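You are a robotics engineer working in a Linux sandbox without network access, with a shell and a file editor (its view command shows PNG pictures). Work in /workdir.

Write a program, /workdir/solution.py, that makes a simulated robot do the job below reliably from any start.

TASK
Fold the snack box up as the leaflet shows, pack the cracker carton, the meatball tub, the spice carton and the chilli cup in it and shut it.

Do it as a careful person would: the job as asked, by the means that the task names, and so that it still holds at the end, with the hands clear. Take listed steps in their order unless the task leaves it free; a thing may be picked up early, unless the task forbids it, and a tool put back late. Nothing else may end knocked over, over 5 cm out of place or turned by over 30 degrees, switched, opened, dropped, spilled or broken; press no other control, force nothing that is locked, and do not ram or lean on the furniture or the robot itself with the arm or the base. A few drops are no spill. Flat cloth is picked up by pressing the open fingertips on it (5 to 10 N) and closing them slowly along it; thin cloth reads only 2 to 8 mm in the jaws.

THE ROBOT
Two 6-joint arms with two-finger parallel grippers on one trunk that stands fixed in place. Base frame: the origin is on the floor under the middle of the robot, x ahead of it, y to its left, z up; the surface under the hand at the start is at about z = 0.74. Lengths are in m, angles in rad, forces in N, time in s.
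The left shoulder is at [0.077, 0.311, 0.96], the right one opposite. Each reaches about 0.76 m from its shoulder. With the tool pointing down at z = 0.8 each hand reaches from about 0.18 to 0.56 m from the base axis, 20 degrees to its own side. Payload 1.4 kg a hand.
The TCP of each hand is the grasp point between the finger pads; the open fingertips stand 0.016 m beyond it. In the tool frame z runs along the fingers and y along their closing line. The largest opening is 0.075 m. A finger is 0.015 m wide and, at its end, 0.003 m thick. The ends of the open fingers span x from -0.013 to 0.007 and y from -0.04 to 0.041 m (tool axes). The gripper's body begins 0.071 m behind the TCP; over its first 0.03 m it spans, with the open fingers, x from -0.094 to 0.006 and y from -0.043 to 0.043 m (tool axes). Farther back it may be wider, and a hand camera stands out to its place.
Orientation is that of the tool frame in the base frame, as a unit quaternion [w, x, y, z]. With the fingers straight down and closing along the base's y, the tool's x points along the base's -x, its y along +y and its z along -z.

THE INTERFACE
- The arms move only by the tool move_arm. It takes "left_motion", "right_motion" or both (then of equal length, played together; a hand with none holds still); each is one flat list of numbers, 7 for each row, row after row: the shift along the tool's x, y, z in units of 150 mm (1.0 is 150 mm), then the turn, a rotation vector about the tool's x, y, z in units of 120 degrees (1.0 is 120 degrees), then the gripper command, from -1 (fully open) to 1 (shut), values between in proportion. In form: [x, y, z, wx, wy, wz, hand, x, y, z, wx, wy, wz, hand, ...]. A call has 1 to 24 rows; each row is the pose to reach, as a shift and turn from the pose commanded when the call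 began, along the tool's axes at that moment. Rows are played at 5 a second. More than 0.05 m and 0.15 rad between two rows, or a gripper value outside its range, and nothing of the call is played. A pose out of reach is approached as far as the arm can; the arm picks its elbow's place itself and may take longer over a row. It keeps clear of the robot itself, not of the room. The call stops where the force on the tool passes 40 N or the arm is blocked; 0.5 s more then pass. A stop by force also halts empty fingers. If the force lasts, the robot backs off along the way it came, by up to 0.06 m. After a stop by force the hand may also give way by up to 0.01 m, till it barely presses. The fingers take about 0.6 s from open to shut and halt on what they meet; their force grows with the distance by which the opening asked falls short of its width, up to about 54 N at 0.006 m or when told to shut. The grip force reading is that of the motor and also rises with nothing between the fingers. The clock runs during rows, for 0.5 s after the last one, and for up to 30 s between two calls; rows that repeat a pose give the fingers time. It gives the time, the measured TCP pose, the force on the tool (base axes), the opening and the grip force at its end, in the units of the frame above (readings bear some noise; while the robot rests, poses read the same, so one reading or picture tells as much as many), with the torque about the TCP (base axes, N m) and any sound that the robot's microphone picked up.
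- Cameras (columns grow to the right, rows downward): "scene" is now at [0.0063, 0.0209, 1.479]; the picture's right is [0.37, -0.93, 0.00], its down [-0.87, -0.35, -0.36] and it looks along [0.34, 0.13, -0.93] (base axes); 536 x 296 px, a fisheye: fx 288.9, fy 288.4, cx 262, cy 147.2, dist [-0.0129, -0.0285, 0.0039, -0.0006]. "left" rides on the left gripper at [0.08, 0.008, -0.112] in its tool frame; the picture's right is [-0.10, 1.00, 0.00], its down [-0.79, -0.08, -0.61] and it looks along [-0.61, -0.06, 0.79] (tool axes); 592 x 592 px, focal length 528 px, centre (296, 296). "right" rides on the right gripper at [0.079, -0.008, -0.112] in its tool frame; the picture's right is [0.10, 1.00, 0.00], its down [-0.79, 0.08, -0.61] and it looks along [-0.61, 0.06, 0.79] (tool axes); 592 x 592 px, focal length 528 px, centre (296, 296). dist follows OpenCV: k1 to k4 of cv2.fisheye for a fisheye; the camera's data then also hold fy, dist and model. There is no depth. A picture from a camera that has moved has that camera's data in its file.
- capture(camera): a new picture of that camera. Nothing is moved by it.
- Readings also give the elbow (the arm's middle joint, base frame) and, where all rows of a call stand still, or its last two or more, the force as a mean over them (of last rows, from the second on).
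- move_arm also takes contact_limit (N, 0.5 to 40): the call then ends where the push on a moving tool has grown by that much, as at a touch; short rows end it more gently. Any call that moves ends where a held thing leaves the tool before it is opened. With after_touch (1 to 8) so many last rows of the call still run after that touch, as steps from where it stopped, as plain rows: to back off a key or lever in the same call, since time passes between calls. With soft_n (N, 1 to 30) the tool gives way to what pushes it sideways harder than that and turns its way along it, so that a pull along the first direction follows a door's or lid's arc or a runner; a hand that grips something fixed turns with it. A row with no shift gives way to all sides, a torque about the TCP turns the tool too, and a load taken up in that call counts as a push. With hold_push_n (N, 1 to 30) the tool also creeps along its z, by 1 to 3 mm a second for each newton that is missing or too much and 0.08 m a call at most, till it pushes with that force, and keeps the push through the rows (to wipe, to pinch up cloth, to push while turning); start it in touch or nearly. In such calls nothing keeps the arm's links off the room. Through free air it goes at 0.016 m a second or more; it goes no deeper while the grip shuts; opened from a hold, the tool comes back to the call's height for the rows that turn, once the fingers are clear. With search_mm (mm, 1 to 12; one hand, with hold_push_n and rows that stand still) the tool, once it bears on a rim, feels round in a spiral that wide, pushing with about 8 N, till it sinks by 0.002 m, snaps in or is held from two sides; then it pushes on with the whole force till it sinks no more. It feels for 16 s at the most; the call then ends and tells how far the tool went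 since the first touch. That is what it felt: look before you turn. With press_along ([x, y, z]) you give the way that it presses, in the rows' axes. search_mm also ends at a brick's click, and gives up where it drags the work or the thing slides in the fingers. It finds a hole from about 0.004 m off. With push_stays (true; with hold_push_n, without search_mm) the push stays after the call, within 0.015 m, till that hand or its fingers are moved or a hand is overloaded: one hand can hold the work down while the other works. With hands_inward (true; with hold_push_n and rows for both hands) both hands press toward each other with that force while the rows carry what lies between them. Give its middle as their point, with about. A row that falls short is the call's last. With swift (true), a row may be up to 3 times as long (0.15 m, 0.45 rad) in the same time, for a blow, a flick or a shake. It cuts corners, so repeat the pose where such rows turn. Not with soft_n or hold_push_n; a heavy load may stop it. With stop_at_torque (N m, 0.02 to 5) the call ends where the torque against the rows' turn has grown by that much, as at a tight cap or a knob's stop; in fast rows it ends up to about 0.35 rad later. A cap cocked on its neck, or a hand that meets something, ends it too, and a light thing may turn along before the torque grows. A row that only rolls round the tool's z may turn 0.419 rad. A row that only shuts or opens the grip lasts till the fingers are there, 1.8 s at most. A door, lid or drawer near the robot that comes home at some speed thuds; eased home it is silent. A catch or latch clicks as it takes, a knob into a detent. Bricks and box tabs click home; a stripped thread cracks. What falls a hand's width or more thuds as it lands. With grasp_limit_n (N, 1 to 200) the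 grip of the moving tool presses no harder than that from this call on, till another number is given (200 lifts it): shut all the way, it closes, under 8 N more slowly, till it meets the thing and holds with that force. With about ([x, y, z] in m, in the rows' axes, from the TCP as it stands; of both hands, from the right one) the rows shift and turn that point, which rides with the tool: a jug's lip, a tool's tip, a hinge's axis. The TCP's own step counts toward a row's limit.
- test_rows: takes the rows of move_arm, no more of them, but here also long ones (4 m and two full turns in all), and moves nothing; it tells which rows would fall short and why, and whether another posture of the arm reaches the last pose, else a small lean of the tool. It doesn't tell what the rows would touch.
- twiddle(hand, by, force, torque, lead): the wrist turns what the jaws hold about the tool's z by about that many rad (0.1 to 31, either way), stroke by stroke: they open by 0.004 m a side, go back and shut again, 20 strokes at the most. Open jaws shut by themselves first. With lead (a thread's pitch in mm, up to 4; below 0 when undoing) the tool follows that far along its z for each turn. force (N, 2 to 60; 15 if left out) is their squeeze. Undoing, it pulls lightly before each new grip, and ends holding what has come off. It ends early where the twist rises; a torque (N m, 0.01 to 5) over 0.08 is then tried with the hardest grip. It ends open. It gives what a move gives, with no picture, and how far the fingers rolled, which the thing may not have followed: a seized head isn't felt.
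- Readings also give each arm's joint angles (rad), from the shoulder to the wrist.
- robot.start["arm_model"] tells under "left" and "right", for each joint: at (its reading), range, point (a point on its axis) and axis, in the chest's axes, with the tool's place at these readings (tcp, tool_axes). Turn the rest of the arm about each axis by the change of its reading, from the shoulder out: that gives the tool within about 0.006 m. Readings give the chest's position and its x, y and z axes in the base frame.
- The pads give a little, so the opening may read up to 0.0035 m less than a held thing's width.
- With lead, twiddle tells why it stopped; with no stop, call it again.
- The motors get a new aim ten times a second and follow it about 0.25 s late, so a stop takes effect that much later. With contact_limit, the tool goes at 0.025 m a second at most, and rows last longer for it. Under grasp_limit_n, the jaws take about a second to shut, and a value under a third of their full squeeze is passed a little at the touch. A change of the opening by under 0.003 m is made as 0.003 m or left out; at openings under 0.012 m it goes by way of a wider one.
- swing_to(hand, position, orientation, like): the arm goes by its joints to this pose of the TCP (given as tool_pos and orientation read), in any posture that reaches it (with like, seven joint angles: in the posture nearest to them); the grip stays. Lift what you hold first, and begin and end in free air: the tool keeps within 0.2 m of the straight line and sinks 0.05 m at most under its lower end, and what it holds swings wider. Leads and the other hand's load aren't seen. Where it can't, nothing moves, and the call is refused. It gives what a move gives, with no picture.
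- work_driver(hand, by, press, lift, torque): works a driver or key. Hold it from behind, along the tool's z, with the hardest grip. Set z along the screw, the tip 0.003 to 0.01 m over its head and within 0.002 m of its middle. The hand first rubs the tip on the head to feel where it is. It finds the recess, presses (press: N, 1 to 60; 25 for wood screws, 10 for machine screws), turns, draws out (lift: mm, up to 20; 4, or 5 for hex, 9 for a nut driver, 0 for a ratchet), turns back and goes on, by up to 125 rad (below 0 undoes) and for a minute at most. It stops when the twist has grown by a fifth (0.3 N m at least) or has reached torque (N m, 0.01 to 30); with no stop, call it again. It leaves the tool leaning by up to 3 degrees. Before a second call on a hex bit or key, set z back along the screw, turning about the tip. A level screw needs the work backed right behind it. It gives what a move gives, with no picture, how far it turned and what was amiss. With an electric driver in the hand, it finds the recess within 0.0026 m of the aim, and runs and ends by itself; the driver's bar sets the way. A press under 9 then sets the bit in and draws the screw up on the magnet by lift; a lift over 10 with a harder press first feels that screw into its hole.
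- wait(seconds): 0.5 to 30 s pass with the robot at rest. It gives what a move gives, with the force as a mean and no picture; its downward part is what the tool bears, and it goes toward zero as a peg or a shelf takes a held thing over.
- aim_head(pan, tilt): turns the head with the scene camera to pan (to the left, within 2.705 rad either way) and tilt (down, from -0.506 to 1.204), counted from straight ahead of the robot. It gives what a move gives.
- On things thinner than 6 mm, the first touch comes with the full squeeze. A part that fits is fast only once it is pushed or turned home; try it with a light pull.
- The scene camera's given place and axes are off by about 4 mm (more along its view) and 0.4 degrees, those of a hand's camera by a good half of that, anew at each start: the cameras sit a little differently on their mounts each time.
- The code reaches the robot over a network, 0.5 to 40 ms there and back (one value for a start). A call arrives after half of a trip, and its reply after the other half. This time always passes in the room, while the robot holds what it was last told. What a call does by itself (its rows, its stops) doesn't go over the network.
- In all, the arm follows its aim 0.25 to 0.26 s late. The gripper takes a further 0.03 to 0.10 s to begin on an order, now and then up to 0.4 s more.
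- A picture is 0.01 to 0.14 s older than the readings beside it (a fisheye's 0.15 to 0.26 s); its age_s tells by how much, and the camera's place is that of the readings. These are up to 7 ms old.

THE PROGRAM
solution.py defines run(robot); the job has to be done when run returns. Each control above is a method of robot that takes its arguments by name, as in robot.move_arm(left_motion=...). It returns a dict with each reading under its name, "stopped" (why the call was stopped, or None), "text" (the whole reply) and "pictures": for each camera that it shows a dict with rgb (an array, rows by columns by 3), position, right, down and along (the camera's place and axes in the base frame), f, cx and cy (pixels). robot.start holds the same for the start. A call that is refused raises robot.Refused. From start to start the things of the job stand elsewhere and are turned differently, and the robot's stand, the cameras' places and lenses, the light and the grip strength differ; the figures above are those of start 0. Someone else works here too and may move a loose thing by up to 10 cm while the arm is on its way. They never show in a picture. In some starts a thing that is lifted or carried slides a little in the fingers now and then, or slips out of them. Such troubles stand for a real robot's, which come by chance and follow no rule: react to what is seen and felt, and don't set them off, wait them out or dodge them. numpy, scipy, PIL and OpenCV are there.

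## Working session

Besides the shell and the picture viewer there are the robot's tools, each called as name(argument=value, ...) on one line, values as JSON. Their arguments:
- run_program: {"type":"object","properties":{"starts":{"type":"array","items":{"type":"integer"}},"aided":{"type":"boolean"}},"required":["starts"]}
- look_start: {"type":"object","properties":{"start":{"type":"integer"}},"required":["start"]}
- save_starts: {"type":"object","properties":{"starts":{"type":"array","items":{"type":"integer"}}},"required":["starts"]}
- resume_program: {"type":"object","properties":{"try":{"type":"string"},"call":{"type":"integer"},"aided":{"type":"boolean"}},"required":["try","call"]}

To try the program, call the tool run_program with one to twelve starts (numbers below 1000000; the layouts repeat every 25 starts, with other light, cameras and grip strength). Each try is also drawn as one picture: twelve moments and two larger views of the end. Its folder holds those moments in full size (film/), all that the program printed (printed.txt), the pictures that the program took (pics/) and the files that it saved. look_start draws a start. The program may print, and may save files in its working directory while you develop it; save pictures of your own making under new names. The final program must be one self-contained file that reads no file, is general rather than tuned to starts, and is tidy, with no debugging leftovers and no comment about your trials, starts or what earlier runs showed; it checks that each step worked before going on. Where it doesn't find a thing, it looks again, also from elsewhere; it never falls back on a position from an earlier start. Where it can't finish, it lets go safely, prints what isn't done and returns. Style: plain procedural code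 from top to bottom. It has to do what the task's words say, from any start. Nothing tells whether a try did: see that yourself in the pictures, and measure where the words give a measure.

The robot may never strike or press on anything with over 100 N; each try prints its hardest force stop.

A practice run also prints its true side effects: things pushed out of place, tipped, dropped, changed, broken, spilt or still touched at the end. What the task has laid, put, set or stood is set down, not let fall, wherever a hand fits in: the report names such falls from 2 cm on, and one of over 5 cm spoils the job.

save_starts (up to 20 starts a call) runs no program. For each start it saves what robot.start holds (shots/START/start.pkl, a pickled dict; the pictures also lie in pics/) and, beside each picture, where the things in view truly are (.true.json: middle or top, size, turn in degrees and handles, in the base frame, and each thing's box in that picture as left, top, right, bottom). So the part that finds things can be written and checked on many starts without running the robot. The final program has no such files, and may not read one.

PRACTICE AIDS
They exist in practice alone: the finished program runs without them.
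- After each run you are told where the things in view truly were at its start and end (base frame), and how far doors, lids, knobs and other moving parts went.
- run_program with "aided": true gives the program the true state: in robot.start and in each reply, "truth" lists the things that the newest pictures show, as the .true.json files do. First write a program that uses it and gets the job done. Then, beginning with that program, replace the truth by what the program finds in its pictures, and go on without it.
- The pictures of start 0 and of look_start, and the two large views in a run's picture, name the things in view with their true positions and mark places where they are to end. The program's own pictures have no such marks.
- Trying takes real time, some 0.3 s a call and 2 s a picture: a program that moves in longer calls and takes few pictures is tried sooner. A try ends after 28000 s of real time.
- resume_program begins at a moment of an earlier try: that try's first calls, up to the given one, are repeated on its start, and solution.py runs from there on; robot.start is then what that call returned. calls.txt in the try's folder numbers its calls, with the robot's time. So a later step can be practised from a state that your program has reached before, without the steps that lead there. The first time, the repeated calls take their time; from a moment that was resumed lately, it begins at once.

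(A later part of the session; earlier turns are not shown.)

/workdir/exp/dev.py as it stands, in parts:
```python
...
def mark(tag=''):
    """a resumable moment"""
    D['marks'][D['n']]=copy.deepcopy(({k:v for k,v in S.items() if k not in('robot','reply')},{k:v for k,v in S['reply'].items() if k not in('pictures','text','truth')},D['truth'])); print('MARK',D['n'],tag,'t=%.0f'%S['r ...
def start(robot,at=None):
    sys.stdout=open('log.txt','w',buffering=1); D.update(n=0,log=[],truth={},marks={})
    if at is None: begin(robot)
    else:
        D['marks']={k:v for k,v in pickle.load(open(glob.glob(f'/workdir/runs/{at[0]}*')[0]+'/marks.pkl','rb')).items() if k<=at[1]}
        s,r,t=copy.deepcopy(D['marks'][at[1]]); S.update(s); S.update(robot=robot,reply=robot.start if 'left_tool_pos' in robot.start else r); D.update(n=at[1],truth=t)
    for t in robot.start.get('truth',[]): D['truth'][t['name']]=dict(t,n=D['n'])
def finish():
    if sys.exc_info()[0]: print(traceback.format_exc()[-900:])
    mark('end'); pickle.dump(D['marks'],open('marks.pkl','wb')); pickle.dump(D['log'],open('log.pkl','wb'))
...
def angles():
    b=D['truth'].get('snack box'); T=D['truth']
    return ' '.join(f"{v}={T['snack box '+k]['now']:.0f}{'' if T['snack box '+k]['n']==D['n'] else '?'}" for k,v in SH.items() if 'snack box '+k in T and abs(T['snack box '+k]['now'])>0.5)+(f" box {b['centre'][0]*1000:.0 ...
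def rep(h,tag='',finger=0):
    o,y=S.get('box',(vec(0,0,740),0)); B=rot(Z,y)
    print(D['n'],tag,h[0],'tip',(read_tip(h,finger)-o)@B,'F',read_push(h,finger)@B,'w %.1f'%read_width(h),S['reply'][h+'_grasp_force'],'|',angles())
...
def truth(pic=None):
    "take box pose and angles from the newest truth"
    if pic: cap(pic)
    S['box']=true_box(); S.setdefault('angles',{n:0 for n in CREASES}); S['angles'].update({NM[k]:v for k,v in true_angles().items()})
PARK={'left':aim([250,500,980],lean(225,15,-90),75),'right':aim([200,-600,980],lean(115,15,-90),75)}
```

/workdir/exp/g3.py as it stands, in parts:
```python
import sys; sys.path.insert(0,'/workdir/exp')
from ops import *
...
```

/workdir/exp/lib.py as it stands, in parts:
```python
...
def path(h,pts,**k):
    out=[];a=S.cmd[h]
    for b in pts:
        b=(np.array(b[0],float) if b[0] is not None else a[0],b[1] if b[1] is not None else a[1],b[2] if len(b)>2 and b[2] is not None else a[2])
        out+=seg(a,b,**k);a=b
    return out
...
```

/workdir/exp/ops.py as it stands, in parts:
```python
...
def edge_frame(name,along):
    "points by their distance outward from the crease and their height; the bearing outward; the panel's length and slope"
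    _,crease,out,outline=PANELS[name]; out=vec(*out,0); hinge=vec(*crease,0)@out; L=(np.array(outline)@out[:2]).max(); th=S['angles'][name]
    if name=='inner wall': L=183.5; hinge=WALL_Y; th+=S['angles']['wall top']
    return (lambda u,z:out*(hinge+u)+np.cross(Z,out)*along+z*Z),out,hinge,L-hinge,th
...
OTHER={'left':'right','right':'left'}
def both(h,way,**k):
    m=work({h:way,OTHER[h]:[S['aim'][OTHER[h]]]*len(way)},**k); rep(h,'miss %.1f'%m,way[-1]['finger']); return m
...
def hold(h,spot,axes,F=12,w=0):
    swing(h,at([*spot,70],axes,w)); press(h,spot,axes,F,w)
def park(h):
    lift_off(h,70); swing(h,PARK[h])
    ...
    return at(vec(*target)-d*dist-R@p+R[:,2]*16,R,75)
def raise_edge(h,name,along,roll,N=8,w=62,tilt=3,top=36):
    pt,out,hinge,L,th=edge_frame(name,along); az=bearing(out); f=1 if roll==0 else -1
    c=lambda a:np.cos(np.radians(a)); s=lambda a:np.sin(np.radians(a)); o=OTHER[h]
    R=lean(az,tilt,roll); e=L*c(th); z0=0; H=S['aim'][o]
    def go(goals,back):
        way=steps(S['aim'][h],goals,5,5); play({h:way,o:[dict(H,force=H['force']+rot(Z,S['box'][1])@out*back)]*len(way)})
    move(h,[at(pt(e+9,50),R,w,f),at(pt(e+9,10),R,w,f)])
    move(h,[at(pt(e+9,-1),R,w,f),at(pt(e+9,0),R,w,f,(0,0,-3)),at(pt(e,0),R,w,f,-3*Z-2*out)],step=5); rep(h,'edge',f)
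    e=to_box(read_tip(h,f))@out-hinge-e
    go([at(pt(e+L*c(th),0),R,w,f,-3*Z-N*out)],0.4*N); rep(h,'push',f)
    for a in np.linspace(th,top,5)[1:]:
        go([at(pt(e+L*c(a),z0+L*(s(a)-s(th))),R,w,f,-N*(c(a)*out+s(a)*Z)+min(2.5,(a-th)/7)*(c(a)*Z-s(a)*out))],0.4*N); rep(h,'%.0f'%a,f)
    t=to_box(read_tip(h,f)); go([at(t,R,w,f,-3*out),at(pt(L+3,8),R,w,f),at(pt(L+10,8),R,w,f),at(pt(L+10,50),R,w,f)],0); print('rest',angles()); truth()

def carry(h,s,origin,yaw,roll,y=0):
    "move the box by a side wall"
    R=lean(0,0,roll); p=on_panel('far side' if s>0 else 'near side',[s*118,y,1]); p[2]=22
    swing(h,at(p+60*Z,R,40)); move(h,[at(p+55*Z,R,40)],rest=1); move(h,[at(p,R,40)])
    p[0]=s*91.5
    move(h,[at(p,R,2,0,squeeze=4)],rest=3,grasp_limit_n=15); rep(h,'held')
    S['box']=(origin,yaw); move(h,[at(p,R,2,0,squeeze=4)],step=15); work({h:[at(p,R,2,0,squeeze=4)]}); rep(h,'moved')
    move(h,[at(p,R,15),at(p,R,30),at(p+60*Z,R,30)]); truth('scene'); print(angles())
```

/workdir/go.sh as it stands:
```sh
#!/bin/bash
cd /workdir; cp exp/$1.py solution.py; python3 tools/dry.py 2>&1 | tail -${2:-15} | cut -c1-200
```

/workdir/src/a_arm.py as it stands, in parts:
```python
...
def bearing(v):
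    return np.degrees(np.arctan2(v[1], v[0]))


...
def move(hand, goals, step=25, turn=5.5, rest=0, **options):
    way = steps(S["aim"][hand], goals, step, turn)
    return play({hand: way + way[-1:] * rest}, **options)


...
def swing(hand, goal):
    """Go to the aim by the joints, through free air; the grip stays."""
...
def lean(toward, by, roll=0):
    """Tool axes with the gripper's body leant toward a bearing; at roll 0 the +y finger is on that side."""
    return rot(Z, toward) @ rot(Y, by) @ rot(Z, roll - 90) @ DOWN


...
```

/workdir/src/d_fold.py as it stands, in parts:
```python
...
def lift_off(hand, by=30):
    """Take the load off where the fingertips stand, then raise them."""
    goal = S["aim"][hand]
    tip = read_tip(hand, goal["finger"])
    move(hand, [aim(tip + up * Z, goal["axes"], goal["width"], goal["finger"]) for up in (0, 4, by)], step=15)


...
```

```bash
cd /workdir; python3 - <<'E'
s=open('exp/ops.py').read()
i=s.index('def raise_edge'); j=s.index('def carry')
s=s[:i]+'''def raise_edge(h,name,along,roll,N=7,w=62,tilt=6,top=40):
    pt,out,hinge,L,th=edge_frame(name,along); az=bearing(out); f=1 if roll==0 else -1
    c=lambda a:np.cos(np.radians(a)); s=lambda a:np.sin(np.radians(a)); o=OTHER[h]
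    R=lean(az,tilt,roll); e=L*c(th)
    move(h,[at(pt(e+8,50),R,w,f),at(pt(e+8,10),R,w,f)])
    move(h,[at(pt(e+8,-1),R,w,f),at(pt(e+8,0),R,w,f,(0,0,-1.5)),at(pt(e,0),R,w,f,-1.5*Z-3*out),at(pt(e,0),R,w,f,-1*Z-N*out)],step=5); rep(h,'edge',f)
    for a in np.linspace(th,top,6)[1:]:
        both(h,[at(pt(L*c(a),L*(s(a)-s(th))),R,w,f,-N*(c(a)*out+s(a)*Z))],close=6,firm=5)
    both(h,[at(pt(L*c(a),L*(s(a)-s(th))-3),R,w,f,-n*(c(a)*out+s(a)*Z)) for a,n in ((50,5),(60,3),(68,1))],close=6)
    both(h,[at(pt(38*c(a)+s(a),1+38*s(a)-c(a)),lean(az,0,roll),w,f) for a in(80,95,110,122,132,142)])
    move(h,[at(pt(38*c(a)+s(a),1+38*s(a)-c(a)),lean(az,0,roll),w,f) for a in(130,110,90,70)],step=5)
    move(h,[at(pt(16,65),lean(az,0,roll),w,f)]); print('rest',angles()); truth()

'''+s[j:]
open('exp/ops.py','w').write(s)
E
cat > exp/g4.py <<'E'
import sys; sys.path.insert(0,'/workdir/exp')
from ops import *
def run(robot):
    start(robot,('028',30)); h='right'
    try:
        truth('scene')
        swing(h,at([160,40,70],lean(0,5,0),60,1))
        hold('left',(-50,65),lean(120,42,-90),13); rep('left')
        raise_edge(h,'far side',40,0); lift_off('left',70); truth('scene'); mark('far')
        swing('left',PARK['left'])
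        swing(h,at([-150,0,70],lean(180,6,180),60,-1))
        hold('left',(50,50),lean(105,42,-90),13); rep('left')
        raise_edge(h,'near side',0,180); park('left'); truth('scene')
    finally: finish()
E
./go.sh g4 5
```

```text
(no output)
```

```bash
cd /workdir && ls && ls exp src tools && cat go.sh && cat exp/g4.py && cat exp/ops.py
```

```text
exp
go.sh
pics
runs
shots
solution.py
src
start0
tmp
tools
exp:
__pycache__
dev.py
e1.py
e10.py
e11.py
e12.py
e2.py
e3.py
e4.py
e5.py
e6.py
e7.py
e8.py
e9.py
f1.py
f2.py
f3.py
g1.py
g2.py
g3.py
g4.py
g5.py
g6.py
lib.py
ops.py

src:
a_arm.py
b_box.py
d_fold.py

tools:
__pycache__
ba.py
bodyfit.py
cal1.py
cal2.py
cal3.py
cal5.py
cal6.py
cal7.py
crop.py
dry.py
dv.py
edgefit.py
fixv.py
flatfit.py
geom.py
guard.py
guardfit.py
kin.py
kin0.py
last.sh
lay2.py
layouts.py
lg.sh
mkcal.py
ov.py
pics.py
pl.py
stiff.py
t.py
tips.py
#!/bin/bash
cd /workdir; cp exp/$1.py solution.py; python3 tools/dry.py 2>&1 | tail -${2:-15} | cut -c1-200
import sys; sys.path.insert(0,'/workdir/exp')
from ops import *
def run(robot):
    start(robot,('028',30)); h='right'
    try:
        truth('scene')
        swing(h,at([160,40,70],lean(0,5,0),60,1))
        hold('left',(-50,65),lean(120,42,-90),13); rep('left')
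        raise_edge(h,'far side',40,0); lift_off('left',70); truth('scene'); mark('far')
        swing('left',PARK['left'])
        swing(h,at([-150,0,70],lean(180,6,180),60,-1))
        hold('left',(50,50),lean(105,42,-90),13); rep('left')
        raise_edge(h,'near side',0,180); park('left'); truth('scene')
    finally: finish()
from dev import *
def edge_frame(name,along):
    "points by their distance outward from the crease and their height; the bearing outward; the panel's length and slope"
    _,crease,out,outline=PANELS[name]; out=vec(*out,0); hinge=vec(*crease,0)@out; L=(np.array(outline)@out[:2]).max(); th=S['angles'][name]
    if name=='inner wall': L=183.5; hinge=WALL_Y; th+=S['angles']['wall top']
    return (lambda u,z:out*(hinge+u)+np.cross(Z,out)*along+z*Z),out,hinge,L-hinge,th
def reach(h,g,up=50):
    swing(h,dict(g,tip=g['tip']+up*Z))
def stroke(h,name,along,roll,N=200,Fd=21,amax=28,turn=5,a0=-3):
    pt,out,hinge,L,th=edge_frame(name,along); az=bearing(out); f=-1 if roll==0 else 1
    R=lambda a:lean(az,-a,roll); e=L*np.cos(np.radians(th)); w=min(74,e+28); s=w-e-5; F=-Fd*Z-out; a=a0
    g=at(pt(-s,25),R(a),w,f); swing(h,dict(g,tip=g['tip']+50*Z))
    move(h,[g],rest=2,grasp_limit_n=N)
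    move(h,[at(pt(-s,4),R(a),w,f),at(pt(-s,2),R(a),w,f,F/5),at(pt(-s,2),R(a),w,f,F)],step=7); rep(h,'in',f)
    place=lambda:to_box(read_tip(h,f))@out-hinge
    while S['reply'][h+'_grasp_force']<7 and w>e+6:
        u=place(); w-=3.2
        move(h,[at(pt(u,2),R(a),w,f,F)],rest=1); print('  a %.1f in %.1f out %.1f grip %.1f'%(a,place(),place()+read_width(h)-e,S['reply'][h+'_grasp_force']))
        if place()-u>1.5: a+=0.7
    u=place(); w=read_width(h)
    play({h:[at(pt(u+2.5*k,2),R(a+(amax-a)*k/4),w-1-3.2*k,f,F) for k in(1,2,3,4)]}); rep(h,'up',f)
    t=to_box(read_tip(h,f))*[1,1,0]; w=read_width(h); a=amax
    move(h,[at(t+2*Z,R(a),w+3,f,(0,0,-6)),at(t+2*Z,R(a),w+8,f),at(t+25*Z,R(a),w+8,f),at(t+60*Z,R(0),w+8,f)],step=15); print('rest',angles()); truth()
OTHER={'left':'right','right':'left'}
def both(h,way,**k):
    m=work({h:way,OTHER[h]:[S['aim'][OTHER[h]]]*len(way)},**k); rep(h,'miss %.1f'%m,way[-1]['finger']); return m
def sweep(h,name,along,roll,N=5,w=60):
    pt,out,hinge,L,th=edge_frame(name,along); az=bearing(out); f=1 if roll==0 else -1
    c=lambda a:np.cos(np.radians(a)); s=lambda a:np.sin(np.radians(a))
    R=lean(az,5,roll); z0=max(1.5,L*s(th)-12)
    move(h,[at(pt(L*c(th)+10,50),R,w,f),at(pt(L*c(th)+10,z0+8),R,w,f)]); move(h,[at(pt(L*c(th)+10,z0),R,w,f)],step=4)
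    move(h,[at(pt(L*c(th),z0),R,w,f,-N*out)],step=4); rep(h,'edge',f)
    both(h,[at(pt(L*c(a),z0+L*(s(a)-s(th))),R,w,f,-N*c(a)*(c(a)*out+s(a)*Z)) for a in np.linspace(th,65,7)[1:]],close=6)
    both(h,[at(pt(38*c(a)+s(a),1+38*s(a)-c(a)),lean(az,0,roll),w,f) for a in(75,90,105,120,132,142)])
    move(h,[at(pt(38*c(a)+s(a),1+38*s(a)-c(a)),lean(az,0,roll),w,f) for a in(130,110,90,70)],step=5)
    move(h,[at(pt(16,65),lean(az,0,roll),w,f)]); print('rest',angles()); truth()
def hold(h,spot,axes,F=12,w=0):
    swing(h,at([*spot,70],axes,w)); press(h,spot,axes,F,w)
def park(h):
    lift_off(h,70); swing(h,PARK[h])
def ratchet(h,name,along,roll,N=6,Fd=16,amax=45):
    pt,out,hinge,L,th=edge_frame(name,along); az=bearing(out); f=-1 if roll==0 else 1
    R=lambda a:lean(az,-a,roll); reach_=L*np.cos(np.radians(th)); s=min(20,66-reach_); w=min(74,s+reach_+8)
    swing(h,at(pt(-s,70),R(0),w,f)); move(h,[at(pt(-s,60),R(0),w,f)],rest=2,grasp_limit_n=N)
    move(h,[at(pt(-s,12),R(0),w,f)]); move(h,[at(pt(-s,2),R(0),w,f,(0,0,-4)),at(pt(-s,2),R(-2),w,f,(0,0,-Fd))],step=5); rep(h,'in',f)
    move(h,[at(pt(-s,2),R(-2),s+reach_,f,(0,0,-Fd),8)],rest=3); rep(h,'shut',f)
    for a in list(np.linspace(0,amax,4)[1:])+[amax]*4:
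        w=read_width(h); u=to_box(read_tip(h,f))@out-hinge
        move(h,[at(pt(u,2),R(a),max(w-5,2),f,(0,0,-Fd),10)],rest=1); rep(h,a,f)
        if a==amax and read_width(h)>w-2: break
    t=to_box(read_tip(h,f))*[1,1,0]; w=read_width(h)
    move(h,[at(t+2*Z,R(a),w+3,f,(0,0,-6)),at(t+2*Z,R(a/2),min(w+20,74),f,(0,0,-4)),at(t+2*Z,R(0),min(w+40,74),f),at(t+60*Z,R(0),min(w+40,74),f)],step=15); print('rest',angles()); truth()
CAM={'left':(vec(80,8,-112),unit(vec(-0.61,-0.06,0.79)),unit(vec(-0.10,1,0))),'right':(vec(79,-8,-112),unit(vec(-0.61,0.06,0.79)),unit(vec(0.10,1,0)))}
def view(h,target,toward,elev,dist,flip=False):
    "aim that has the camera look at the target (box frame) from a bearing and elevation"
    d=-(heading(toward)*np.cos(np.radians(elev))+Z*np.sin(np.radians(elev))); r=unit(np.cross(d,Z))*(-1 if flip else 1)
    p,a,rt=CAM[h]; rt=unit(rt-a*(rt@a)); R=np.c_[r,np.cross(d,r),d]@np.c_[rt,np.cross(a,rt),a].T
    return at(vec(*target)-d*dist-R@p+R[:,2]*16,R,75)
def raise_edge(h,name,along,roll,N=7,w=62,tilt=6,top=40):
    pt,out,hinge,L,th=edge_frame(name,along); az=bearing(out); f=1 if roll==0 else -1
    c=lambda a:np.cos(np.radians(a)); s=lambda a:np.sin(np.radians(a)); o=OTHER[h]
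    R=lean(az,tilt,roll); e=L*c(th)
    move(h,[at(pt(e+8,50),R,w,f),at(pt(e+8,10),R,w,f)])
    move(h,[at(pt(e+8,-1),R,w,f),at(pt(e+8,0),R,w,f,(0,0,-1.5)),at(pt(e,0),R,w,f,-1.5*Z-3*out),at(pt(e,0),R,w,f,-1*Z-N*out)],step=5); rep(h,'edge',f)
    for a in np.linspace(th,top,6)[1:]:
        both(h,[at(pt(L*c(a),L*(s(a)-s(th))),R,w,f,-N*(c(a)*out+s(a)*Z))],close=6,firm=5)
    both(h,[at(pt(L*c(a),L*(s(a)-s(th))-3),R,w,f,-n*(c(a)*out+s(a)*Z)) for a,n in ((50,5),(60,3),(68,1))],close=6)
    both(h,[at(pt(38*c(a)+s(a),1+38*s(a)-c(a)),lean(az,0,roll),w,f) for a in(80,95,110,122,132,142)])
    move(h,[at(pt(38*c(a)+s(a),1+38*s(a)-c(a)),lean(az,0,roll),w,f) for a in(130,110,90,70)],step=5)
    move(h,[at(pt(16,65),lean(az,0,roll),w,f)]); print('rest',angles()); truth()

def carry(h,s,origin,yaw,roll,y=0):
    "move the box by a side wall"
    R=lean(0,0,roll); p=on_panel('far side' if s>0 else 'near side',[s*118,y,1]); p[2]=22
    swing(h,at(p+60*Z,R,40)); move(h,[at(p+55*Z,R,40)],rest=1); move(h,[at(p,R,40)])
    p[0]=s*91.5
    move(h,[at(p,R,2,0,squeeze=4)],rest=3,grasp_limit_n=15); rep(h,'held')
    S['box']=(origin,yaw); move(h,[at(p,R,2,0,squeeze=4)],step=15); work({h:[at(p,R,2,0,squeeze=4)]}); rep(h,'moved')
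    move(h,[at(p,R,15),at(p,R,30),at(p+60*Z,R,30)]); truth('scene'); print(angles())
```

```bash
cd /workdir && cat src/a_arm.py src/b_box.py src/d_fold.py exp/dev.py
```

```text
"""Fold the snack box as its leaflet shows, pack the four goods in it and shut it.

Lengths are in mm, angles in degrees (joint angles in rad), forces in N.
The box frame has its origin under the middle of the box's base, y toward the front wall and z up.
"""
import cv2
import numpy as np
from scipy.spatial.transform import Rotation

HANDS = ("left", "right")
S = {}  # the robot, its last readings and all that has been measured so far

# ------------------------------------------------------------------ frames

X, Y, Z = np.eye(3)


def vec(*values):
    return np.array(values, float)


def unit(v):
    return v / np.maximum(np.linalg.norm(v, axis=-1, keepdims=True), 1e-9)


def spin(rotvec):
    return cv2.Rodrigues(np.array(rotvec, float))[0]


def unspin(matrix):
    return Rotation.from_matrix(matrix).as_rotvec()


def rot(axis, degrees):
    return spin(np.radians(degrees) * np.asarray(axis, float))


def heading(degrees):
    return vec(np.cos(np.radians(degrees)), np.sin(np.radians(degrees)), 0)


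def bearing(v):
    return np.degrees(np.arctan2(v[1], v[0]))


def wrap(degrees, period=360):
    return (degrees + period / 2) % period - period / 2


# ------------------------------------------------------------------ arm model

SIDE = {"left": 1, "right": -1}
JOINT_LOW = vec(-2.583, -1.535, 0.035, -1.535, 0.035, -2.059)
JOINT_HIGH = vec(3.019, 2.059, 3.054, 1.535, 3.106, 2.059)
JOINT_POINTS = vec([60, 0, -40.9], [80, 0, 0], [80, 0, 264], [325, 0, 324], [399, 0, 324], [434.4, 0, 324])
LINK_MASS = vec(0, 1.47, 0.98, 0.47, 0.40, 0.6)
LINK_MIDDLE = vec([60, 0, 0], [80, 0, 130], [200, 0, 320], [380, 0, 375], [400, 0, 324], [480, 0, 315])
STIFFNESS = vec(80, 80, 80, 10, 10, 10)  # N m per rad
USUAL_LAG = np.radians([0.2, 0.65, 0.45, 0.45, 0.45, 0.4])  # by which friction holds a joint back
MOST_SHIFT, MOST_TURN = 108, 0.35  # with its command farther off than this, the arm counts as blocked
DOWN = np.diag([-1.0, 1, -1])
FINGER_END = 16  # beyond the TCP
OPEN = 75


def shoulder(hand):
    return vec(60, 300 * SIDE[hand], 960)


def links(hand, q):
    """Joint points, joint axes, link frames, TCP and tool axes at these joint angles."""
    s = SIDE[hand]
    turn, shift = np.eye(3), vec(0, 300 * s, 960)
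    points, axes, frames = [], [], []
    for point, axis, angle in zip(JOINT_POINTS, (-s * Z, Y, Y, Y, s * Z, -s * X), q - vec(0, 0, 1, 0, 1, 0) * np.pi / 2):
        points.append(turn @ point + shift)
        axes.append(turn @ axis)
        turn = turn @ spin(axis * angle)
        shift = points[-1] - turn @ point
        frames.append((turn, shift))
    return np.array(points), np.array(axes), frames, turn @ vec(565.4, 0, 280) + shift, turn @ rot(Y, 90)


def joints_at(hand, tcp, axes):
    """Joint angles for a tool pose; the elbow comes out straight where the pose is too far away."""
    s = SIDE[hand]
    wrist = tcp - axes @ vec(44, 0, 166.4) - shoulder(hand)
    yaw = np.arctan2(wrist[1], wrist[0])
    local = spin(-yaw * Z) @ axes
    sway = np.arcsin(np.clip(local[1, 2], -1, 1))
    pitch = (np.arctan2(-local[2, 2], local[0, 2]) + np.pi / 2) % (2 * np.pi) - np.pi / 2
    out, up = np.hypot(*wrist[:2]) - 20 - 74 * np.cos(pitch), wrist[2] + 74 * np.sin(pitch)
    far, upper, fore = np.hypot(out, up), 264, np.hypot(245, 60)
    elbow = np.pi - np.arccos(np.clip((upper**2 + fore**2 - far**2) / (2 * upper * fore), -1, 1)) + np.arctan2(60, 245)
    lift = np.arctan2(out, up) - np.arccos(np.clip((upper**2 + far**2 - fore**2) / (2 * upper * far), -1, 1))
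    rest = (spin(pitch * Y) @ spin(sway * Z)).T @ local
    roll = np.arctan2(rest[2, 1], rest[1, 1])
    return vec(-s * yaw, lift, elbow, pitch - lift - elbow + np.pi / 2, np.pi / 2 + s * sway, -s * roll)


def weight_torques(hand, q):
    points, axes, frames, _, _ = links(hand, q)
    middles = np.array([turn @ middle + shift for (turn, shift), middle in zip(frames, LINK_MIDDLE)])
    return vec(*[axes[j] @ np.cross(LINK_MASS[j:] @ (middles[j:] - points[j]), -0.00981 * Z) for j in range(6)])


def true_pose(hand, q, errors=None):
    """Where the tool truly is. errors: joint offsets, joint flex, the base's shift and turn."""
    e = S["errors"][hand] if errors is None else errors
    tcp, axes = links(hand, q + e[0:6] + e[6:12] * weight_torques(hand, q))[3:]
    tilt = spin(e[15:18])
    return shoulder(hand) + tilt @ (tcp - shoulder(hand)) + e[12:15], tilt @ axes


def true_joints(hand, tcp, axes):
    """The joint readings at which the tool truly has this pose."""
    e = S["errors"][hand]
    back = spin(-e[15:18])
    q = joints_at(hand, shoulder(hand) + back @ (tcp - e[12:15] - shoulder(hand)), back @ axes) - e[0:6]
    return q - e[6:12] * weight_torques(hand, q)


# ------------------------------------------------------------------ moving
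#
# An aim tells where a fingertip is to be: the middle between the fingertips (finger 0), or the
# inner edge of the one on the tool's +y or -y side (finger 1 or -1), and with what force it pushes.
# The jaws are told to shut by squeeze beyond the width that they are expected to have.


def aim(tip, axes, width=0, finger=0, force=(0, 0, 0), squeeze=0):
    return {"tip": vec(*tip), "axes": axes, "width": width, "finger": finger, "force": vec(*force), "squeeze": squeeze}


def tip_offset(width, finger):
    return vec(0, finger * width / 2, FINGER_END)


def tcp_of(goal):
    return goal["tip"] - goal["axes"] @ tip_offset(goal["width"], goal["finger"])


def joints_for(hand, goal):
    return true_joints(hand, tcp_of(goal), goal["axes"])


def spare(hand, goal):
    """How far (rad) the arm stays from its limits at this aim."""
    q = joints_for(hand, goal)
    return min((q - JOINT_LOW).min(), (JOINT_HIGH - q).min(), (q[2] - 0.4) / 2)


def read_pose(hand):
    w, *xyz = S["reply"][hand + "_orientation"]
    return 1000 * vec(*S["reply"][hand + "_tool_pos"]), Rotation.from_quat([*xyz, w]).as_matrix()


def read_joints(hand):
    return joints_at(hand, *read_pose(hand))


def read_width(hand):
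    return 1000 * S["reply"][hand + "_gripper_width"]


def read_tip(hand, finger=0):
    tcp, axes = true_pose(hand, read_joints(hand))
    return tcp + axes @ tip_offset(read_width(hand), finger)


def leverage(hand, q, width, finger):
    """Joint torques per newton at the fingertip."""
    points, axes, _, tcp, tool = links(hand, q)
    return np.cross(axes, tcp + tool @ tip_offset(width, finger) - points) / 1000


def read_push(hand, finger=0):
    """The force that the fingertip exerts, from how far the soft joints trail their command."""
    q, trust = read_joints(hand), vec(1, 0.7, 1, 8, 8, 8)
    torques = STIFFNESS * (joints_at(hand, *S["sent"][hand]) - S["sense"][hand] * S["lag"][hand] - q)
    return np.linalg.lstsq(leverage(hand, q, read_width(hand), finger) * trust[:, None], torques * trust, rcond=None)[0]


def call(name, **arguments):
    reply = getattr(S["robot"], name)(**arguments)
    if "left_tool_pos" in reply:
        S["reply"] = reply
    return reply


def adopt(hand, width):
    """Take the pose at which the arm stands as its command."""
    S["sent"][hand], S["sense"][hand] = read_pose(hand), np.zeros(6)
    tcp, axes = true_pose(hand, read_joints(hand))
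    S["aim"][hand] = aim(tcp + FINGER_END * axes[:, 2], axes, width)


def steps(start, goals, step, turn):
    """The aims from start through the goals, at most step and turn apart."""
    way = []
    for goal in goals:
        first = tcp_of(start) + start["axes"] @ tip_offset(start["width"], goal["finger"])
        about = unspin(start["axes"].T @ goal["axes"])
        far = max(np.linalg.norm(goal["tip"] - first), np.linalg.norm(tcp_of(goal) - tcp_of(start)))
        pushed = np.linalg.norm(goal["force"] - start["force"])
        count = int(np.ceil(max(far / step, np.degrees(np.linalg.norm(about)) / turn, pushed / 5, 0.01) - 1e-3))
        for t in np.arange(1, count + 1) / count:
            way.append(aim(first + t * (goal["tip"] - first), start["axes"] @ spin(t * about),
                           start["width"] + t * (goal["width"] - start["width"]), goal["finger"],
                           start["force"] + t * (goal["force"] - start["force"]), goal["squeeze"]))
        start = goal
    return way


def commands(hand, way):
    """Tool poses to command along the way, led on by what friction and the wanted force take from the joints."""
    poses, before = [], read_joints(hand)
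    for goal in way:
        q = joints_for(hand, goal)
        S["sense"][hand] = np.clip(S["sense"][hand] + (q - before) / vec(1, 1, 1, 2, 2, 2) / 0.0006, -1, 1)
        load = leverage(hand, q, goal["width"], goal["finger"]) @ goal["force"] / STIFFNESS
        tcp, axes = links(hand, q + load)[3:]
        first, frame = links(hand, q)[3:]
        load /= max(1, np.linalg.norm(tcp - first) / MOST_SHIFT, np.linalg.norm(unspin(frame.T @ axes)) / MOST_TURN)
        poses.append(links(hand, q + S["sense"][hand] * S["lag"][hand] + load)[3:])
        before = q
    return poses


def play(ways, **options):
    """Take one or both hands along ways of equal length. Returns why they were stopped, or None."""
    poses = {hand: [S["sent"][hand]] + commands(hand, way) for hand, way in ways.items()}
    rows = []
    for i in range(len(next(iter(ways.values())))):
        legs = {hand: (p[i + 1][0] - p[i][0], unspin(p[i][1].T @ p[i + 1][1])) for hand, p in poses.items()}
        count = 1 + int(max(max(np.linalg.norm(shift) / 48, np.linalg.norm(about) / 0.145) for shift, about in legs.values()))
        for t in np.arange(1, count + 1) / count:
            rows.append({hand: (poses[hand][i][0] + t * shift, poses[hand][i][1] @ spin(t * about), ways[hand][i])
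                         for hand, (shift, about) in legs.items()})
    for first in range(0, len(rows), 24):
        motions = {hand + "_motion": [] for hand in ways}
        for row in rows[first:first + 24]:
            for hand, (tcp, axes, goal) in row.items():
                origin, frame = S["sent"][hand]
                grip = np.clip(1 - 2 * (goal["width"] - goal["squeeze"]) / OPEN, -1, 1)
                motions[hand + "_motion"] += vec(*((tcp - origin) @ frame / 150), *np.degrees(unspin(frame.T @ axes)) / 120, grip).tolist()
        stopped = call("move_arm", **motions, **options)["stopped"]
        for hand, (tcp, axes, goal) in row.items():
            S["sent"][hand], S["aim"][hand] = (tcp, axes), goal
            if stopped:
                adopt(hand, goal["width"] - goal["squeeze"])
        if stopped:
            return stopped
    return None


def move(hand, goals, step=25, turn=5.5, rest=0, **options):
    way = steps(S["aim"][hand], goals, step, turn)
    return play({hand: way + way[-1:] * rest}, **options)


def across(v, goal):
    """What is left of v beside the direction in which the aim pushes."""
    return v - unit(goal["force"]) * (v @ unit(goal["force"]))


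def work(ways, firm=6, close=2):
    """Take the soft arms along their ways against what they meet, step by step.

    Each hand pushes as its aim says and, across that, with up to firm more to keep to its way.
    Returns how far the hands stay from the last aims.
    """
    for left in range(len(next(iter(ways.values()))), 0, -1):
        goals = {hand: way[-left] for hand, way in ways.items()}
        for _ in range(4):
            extra = {hand: across(read_push(hand, goal["finger"]), goal) for hand, goal in goals.items()}
            play({hand: [dict(goal, force=goal["force"] + unit(extra[hand]) * min(firm, np.linalg.norm(extra[hand])))]
                  for hand, goal in goals.items()})
            miss = max(np.linalg.norm(across(read_tip(hand, goal["finger"]) - goal["tip"], goal)) for hand, goal in goals.items())
            if miss < (close if left == 1 else 6):
                break
        S["aim"].update(goals)
    return miss


def swing(hand, goal):
    """Go to the aim by the joints, through free air; the grip stays."""
    tcp, axes = links(hand, joints_for(hand, goal))[3:]
    x, y, z, w = Rotation.from_matrix(axes).as_quat()
    call("swing_to", hand=hand, position=(tcp / 1000).tolist(), orientation=[float(w), float(x), float(y), float(z)])
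    S["sent"][hand], S["sense"][hand] = (tcp, axes), np.zeros(6)
    S["aim"][hand] = aim(tcp_of(goal) + FINGER_END * goal["axes"][:, 2], goal["axes"], S["aim"][hand]["width"])


def lean(toward, by, roll=0):
    """Tool axes with the gripper's body leant toward a bearing; at roll 0 the +y finger is on that side."""
    return rot(Z, toward) @ rot(Y, by) @ rot(Z, roll - 90) @ DOWN


def begin(robot):
    S.update(robot=robot, reply=robot.start, sent={}, aim={})
    S["errors"] = {hand: np.zeros(24) for hand in HANDS}
    S["lag"] = {hand: USUAL_LAG.copy() for hand in HANDS}
    S["sense"] = {hand: np.zeros(6) for hand in HANDS}
    for hand in HANDS:
        adopt(hand, OPEN)


# ------------------------------------------------------------------ the box

BASE_X, BASE_Y = 91.5, 81.5
EAR_Y, WALL_Y, TOP_Y = 78.2, 130.6, 137.5
WING_X, FLAP_Y = 87.0, 284.0
TABLE = 740


def mirrored(half):
    return half + [(-x, y) for x, y in half[::-1]]


def panel_table():
    """name: parent, a point of its crease, the way it extends when flat, its outline in the flat blank."""
    table = {
        "base": (None, (0, 0), (0, 1), mirrored([(BASE_X, BASE_Y), (BASE_X, -BASE_Y)])),
        "front wall": ("base", (0, BASE_Y), (0, 1), mirrored([(92.9, WALL_Y), (92.9, BASE_Y)])),
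        "wall top": ("front wall", (0, WALL_Y), (0, 1), mirrored([(88.5, TOP_Y), (88.9, WALL_Y)])),
        "inner wall": ("wall top", (0, TOP_Y), (0, 1), mirrored(
            [(34, 183.5), (35, 186.5), (67.5, 186.5), (68.5, 183.5), (85.7, 183.5), (88.5, TOP_Y)])),
        "back wall": ("base", (0, -BASE_Y), (0, -1), mirrored([(BASE_X, -BASE_Y), (BASE_X, -WALL_Y)])),
        "lid": ("back wall", (0, -WALL_Y), (0, -1), mirrored([(WING_X, -WALL_Y), (WING_X, -FLAP_Y)])),
        "flap": ("lid", (0, -FLAP_Y), (0, -1), mirrored([(82.1, -FLAP_Y), (70.4, -324.7)])),
    }
    for end, s in ENDS.items():
        for name, parent, crease, out, outline in (
                (" side", "base", (BASE_X, 0), (1, 0),
                 [(BASE_X, EAR_Y), (140.4, EAR_Y), (140.4, -EAR_Y), (BASE_X, -EAR_Y)]),
                (" front ear", end + " side", (0, EAR_Y), (0, 1),
                 [(94.7, EAR_Y), (94.7, 137.3), (128.4, 137.3), (138.5, 117.1), (138.4, EAR_Y)]),
                (" back ear", end + " side", (0, -EAR_Y), (0, -1),
                 [(138.4, -EAR_Y), (138.5, -115), (128.4, -135.1), (94.6, -135.1), (94.6, -EAR_Y)]),
                (" wing", "lid", (WING_X, 0), (1, 0),
                 [(WING_X, -137.1), (99.3, -141), (110.3, -152), (119.3, -165.6), (127.8, -182.5), (127.8, -261.5),
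                  (WING_X, -277.5)])):
            table[end + name] = (parent, (s * crease[0], crease[1]), (s * out[0], out[1]),
                                 [(s * x, y) for x, y in outline[::s]])
    return table


ENDS = {"far": 1, "near": -1}
PANELS = panel_table()
CREASES = list(PANELS)[1:]


def panel_frames(angles):
    """For each panel, the turn and shift that take the flat blank's points to their place in the box frame."""
    frames = {"base": (np.eye(3), np.zeros(3))}
    for name in CREASES:
        parent, crease, out, _ = PANELS[name]
        turn, shift = frames[parent]
        fold, pivot = rot(np.cross([*out, 0], Z), angles[name]), vec(*crease, 1)
        frames[name] = turn @ fold, shift + turn @ (pivot - fold @ pivot)
    return frames


def on_panel(name, point, changes=None):
    """Box-frame place of a point of the flat blank, as the box stands or with some angles changed."""
    turn, shift = panel_frames({**S["angles"], **(changes or {})})[name]
    return turn @ np.array(point, float) + shift


def from_box(point):
    origin, yaw = S["box"]
    return origin + rot(Z, yaw) @ np.array(point, float)


def to_box(point):
    origin, yaw = S["box"]
    return (point - origin) @ rot(Z, yaw)


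def at(tip, axes, width=0, finger=0, force=(0, 0, 0), squeeze=0):
    """An aim given in the box frame."""
    turn = rot(Z, S["box"][1])
    return aim(from_box(tip), turn @ axes, width, finger, turn @ vec(*force), squeeze)


def tilted(x, y, closing):
    """Tool axes leant toward +x and +y by these angles, the +y finger lying toward the bearing closing."""
    z = -unit(vec(np.tan(np.radians(x)), np.tan(np.radians(y)), 1))
    across = unit(np.cross(heading(closing), z))
    return np.c_[across, np.cross(z, across), z]


# ------------------------------------------------------------------ pressing and sliding


def press(hand, spot, axes, force, width=0, height=2):
    """From above the spot (box frame), come down on it lightly and then bear on it."""
    move(hand, [at([*spot, height + 15], axes, width)])
    move(hand, [at([*spot, height - 1], axes, width), at([*spot, height], axes, width, 0, (0, 0, -force))], step=6)


def lift_off(hand, by=30):
    """Take the load off where the fingertips stand, then raise them."""
    goal = S["aim"][hand]
    tip = read_tip(hand, goal["finger"])
    move(hand, [aim(tip + up * Z, goal["axes"], goal["width"], goal["finger"]) for up in (0, 4, by)], step=15)


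def slide(hands, origin, yaw):
    """Slide the box to a new place under the hands that bear on it."""
    first, first_yaw = S["box"]
    held = {hand: (to_box(read_tip(hand)) * [1, 1, 0] + [0, 0, 2], S["aim"][hand]) for hand in hands}
    count = 2 + int(max(np.linalg.norm(origin - first), 4 * abs(yaw - first_yaw)) / 10)
    ways = {hand: [] for hand in hands}
    for t in np.arange(1, count + 1) / count:
        S["box"] = first + t * (origin - first), first_yaw + t * (yaw - first_yaw)
        for hand, (spot, goal) in held.items():
            ways[hand].append(dict(goal, tip=from_box(spot)))
    work(ways)
"""dev harness: loads src/*.py into one namespace, logs calls, saves state after every call so a run can be resumed"""
import sys,glob,pickle,copy,traceback,time,os
for _f in sorted(glob.glob('/workdir/src/*.py')): exec(compile(open(_f).read(),_f,'exec'),globals())
np.set_printoptions(precision=1,suppress=True,linewidth=200)
D={'n':0,'log':[],'truth':{},'marks':{}}
SH={'right side':'Sn','left side':'Sf','right front ear':'Efn','left front ear':'Eff','right back ear':'Ebn','left back ear':'Ebf','front wall':'FW','wall top':'WT','inner wall':'IW','back wall':'BW','lid':'L','lid flap':'LF','right lid wing':'Wn','left lid wing':'Wf'}
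_call=call
def call(name,**a):
    r=_call(name,**a)
    if name!='test_rows': D['n']+=1
    for t in r.get('truth',[]): D['truth'][t['name']]=dict(t,n=D['n'])
    e={k:v for k,v in r.items() if k not in('pictures','arm_model','truth','text')}; e.update(n=D['n'],name=name,truth=dict(D['truth']),args=a,sent0=dict(S['sent']))
    D['log'].append(e)
    if name in('move_arm','swing_to','wait'):
        for l in r['text'].split('\n'):
            if l and not l.startswith(('left_','right_','chest','head','time_s','left joints','right joints','truth','stops so far')): print('  >>',D['n'],l[:160])
    return r
def mark(tag=''):
    """a resumable moment"""
    D['marks'][D['n']]=copy.deepcopy(({k:v for k,v in S.items() if k not in('robot','reply')},{k:v for k,v in S['reply'].items() if k not in('pictures','text','truth')},D['truth'])); print('MARK',D['n'],tag,'t=%.0f'%S['reply']['time_s'])
def start(robot,at=None):
    sys.stdout=open('log.txt','w',buffering=1); D.update(n=0,log=[],truth={},marks={})
    if at is None: begin(robot)
    else:
        D['marks']={k:v for k,v in pickle.load(open(glob.glob(f'/workdir/runs/{at[0]}*')[0]+'/marks.pkl','rb')).items() if k<=at[1]}
        s,r,t=copy.deepcopy(D['marks'][at[1]]); S.update(s); S.update(robot=robot,reply=robot.start if 'left_tool_pos' in robot.start else r); D.update(n=at[1],truth=t)
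    for t in robot.start.get('truth',[]): D['truth'][t['name']]=dict(t,n=D['n'])
def finish():
    if sys.exc_info()[0]: print(traceback.format_exc()[-900:])
    mark('end'); pickle.dump(D['marks'],open('marks.pkl','wb')); pickle.dump(D['log'],open('log.pkl','wb'))
def true_angles(): return {v:D['truth']['snack box '+k]['now'] for k,v in SH.items() if 'snack box '+k in D['truth']}
def true_box():
    b=D['truth']['snack box']; return vec(b['centre'][0]*1000,b['centre'][1]*1000,740),wrap(b['yaw']-180)
def angles():
    b=D['truth'].get('snack box'); T=D['truth']
    return ' '.join(f"{v}={T['snack box '+k]['now']:.0f}{'' if T['snack box '+k]['n']==D['n'] else '?'}" for k,v in SH.items() if 'snack box '+k in T and abs(T['snack box '+k]['now'])>0.5)+(f" box {b['centre'][0]*1000:.0f} {b['centre'][1]*1000:.0f} {b['centre'][2]*1000-741:.0f} y{wrap(b['yaw']-180):.0f} t{b['tilt']}" if b else '')
def rep(h,tag='',finger=0):
    o,y=S.get('box',(vec(0,0,740),0)); B=rot(Z,y)
    print(D['n'],tag,h[0],'tip',(read_tip(h,finger)-o)@B,'F',read_push(h,finger)@B,'w %.1f'%read_width(h),S['reply'][h+'_grasp_force'],'|',angles())
def cap(c): return call('capture',camera=c)
NM={'Sn':'near side','Sf':'far side','Efn':'near front ear','Eff':'far front ear','Ebn':'near back ear','Ebf':'far back ear','FW':'front wall','WT':'wall top','IW':'inner wall','BW':'back wall','L':'lid','LF':'flap','Wn':'near wing','Wf':'far wing'}
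def truth(pic=None):
    "take box pose and angles from the newest truth"
    if pic: cap(pic)
    S['box']=true_box(); S.setdefault('angles',{n:0 for n in CREASES}); S['angles'].update({NM[k]:v for k,v in true_angles().items()})
PARK={'left':aim([250,500,980],lean(225,15,-90),75),'right':aim([200,-600,980],lean(115,15,-90),75)}
```

resume_program(try="runs/028_start4", call=30, aided=true)

```text
start 4: the program ran to its end; ended at 118 s after 77 calls; force stops 0; side effects: none; picture: runs/042_start4/film.png
truly, at the start (base frame, m): snack box middle [0.392, -0.187, 0.741], turned -180.0 degrees; cracker carton middle [0.344, 0.103, 0.761], turned 144.0 degrees; snack box inside top [0.392, -0.189, 0.743], turned -180.0 degrees; meatball tub middle [0.513, 0.233, 0.762], turned 144.0 degrees; spice carton middle [0.437, 0.128, 0.76], turned 144.0 degrees; chilli cup middle [0.414, 0.225, 0.761], turned 144.0 degrees; snack box right front ear middle [0.275, -0.08, 0.741], turned to -0.0 degrees (shut 90.0, open 0.0); snack box right side middle [0.275, -0.187, 0.741], turned to 0.0 degrees (shut 90.0, open 0.0); goods board middle [0.426, 0.173, 0.746], turned 144.0 degrees; snack box front wall middle [0.391, -0.081, 0.741], turned to -0.0 degrees (shut 90.0, open 0.0); snack box wall top middle [0.391, -0.053, 0.741], turned to -0.0 degrees (shut 90.0, open 0.0); snack box inner wall middle [0.391, -0.025, 0.741], turned to -0.0 degrees (shut 90.0, open 0.0); snack box right back ear middle [0.276, -0.293, 0.741], turned to 0.0 degrees (shut 90.0, open 0.0); snack box back wall middle [0.392, -0.293, 0.741], turned to -0.0 degrees (shut 90.0, open 0.0); snack box left front ear middle [0.507, -0.079, 0.741], turned to -0.0 degrees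 (shut 90.0, open 0.0); snack box left side middle [0.508, -0.186, 0.741], turned to 0.0 degrees (shut 90.0, open 0.0)
truly, at the end (base frame, m): snack box middle [0.402, -0.241, 0.742], turned -180.0 degrees; cracker carton middle [0.344, 0.103, 0.761], turned 144.0 degrees; snack box inside top [0.402, -0.243, 0.743], turned -180.0 degrees; meatball tub middle [0.513, 0.233, 0.762], turned 144.0 degrees; spice carton middle [0.437, 0.128, 0.76], turned 144.0 degrees; chilli cup middle [0.414, 0.225, 0.761], turned 144.0 degrees; snack box right side middle [0.286, -0.242, 0.742], turned to 1.2 degrees (shut 90.0, open 0.0); snack box right front ear middle [0.285, -0.134, 0.742], turned to 0.0 degrees (shut 90.0, open 0.0); snack box right back ear middle [0.286, -0.348, 0.742], turned to 0.0 degrees (shut 90.0, open 0.0); snack box front wall middle [0.401, -0.135, 0.742], turned to 0.0 degrees (shut 90.0, open 0.0); snack box back wall middle [0.402, -0.348, 0.742], turned to -0.0 degrees (shut 90.0, open 0.0); snack box wall top middle [0.401, -0.107, 0.742], turned to 0.1 degrees (shut 90.0, open 0.0); snack box inner wall middle [0.401, -0.08, 0.742], turned to -0.0 degrees (shut 90.0, open 0.0); snack box left side middle [0.518, -0.241, 0.746], turned to 10.2 degrees (shut 90.0, open 0.0); snack box right lid wing middle [0.297, -0.452, 0.742], turned to 0.0 degrees (shut 90.0, open 0.0); snack box lid middle [0.403, -0.449, 0.741], turned to 0.0 degrees (shut 90.0, open 0.0)
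truly, parts that move: snack box right front ear turns from 90 (shut) to 0 (open) degrees: -0 at the start, -0 to -0 on the way, 0 at the end; snack box right side turns from 90 (shut) to 0 (open) degrees: 0 at the start, 0 to 1.2 on the way, 1.2 at the end; snack box front wall turns from 90 (shut) to 0 (open) degrees: -0 at the start, -0 to -0 on the way, 0 at the end; snack box wall top turns from 90 (shut) to 0 (open) degrees: -0 at the start, -0 to 0.1 on the way, 0.1 at the end; snack box inner wall turns from 90 (shut) to 0 (open) degrees: -0 at the start, -0 to -0 on the way, -0 at the end; snack box right back ear turns from 90 (shut) to 0 (open) degrees: 0 at the start, 0 to 0 on the way, 0 at the end; snack box back wall turns from 90 (shut) to 0 (open) degrees: -0 at the start, -0 to -0 on the way, -0 at the end; snack box left front ear turns from 90 (shut) to 0 (open) degrees: -0 at the start, -0 to -0 on the way, -0 at the end
```

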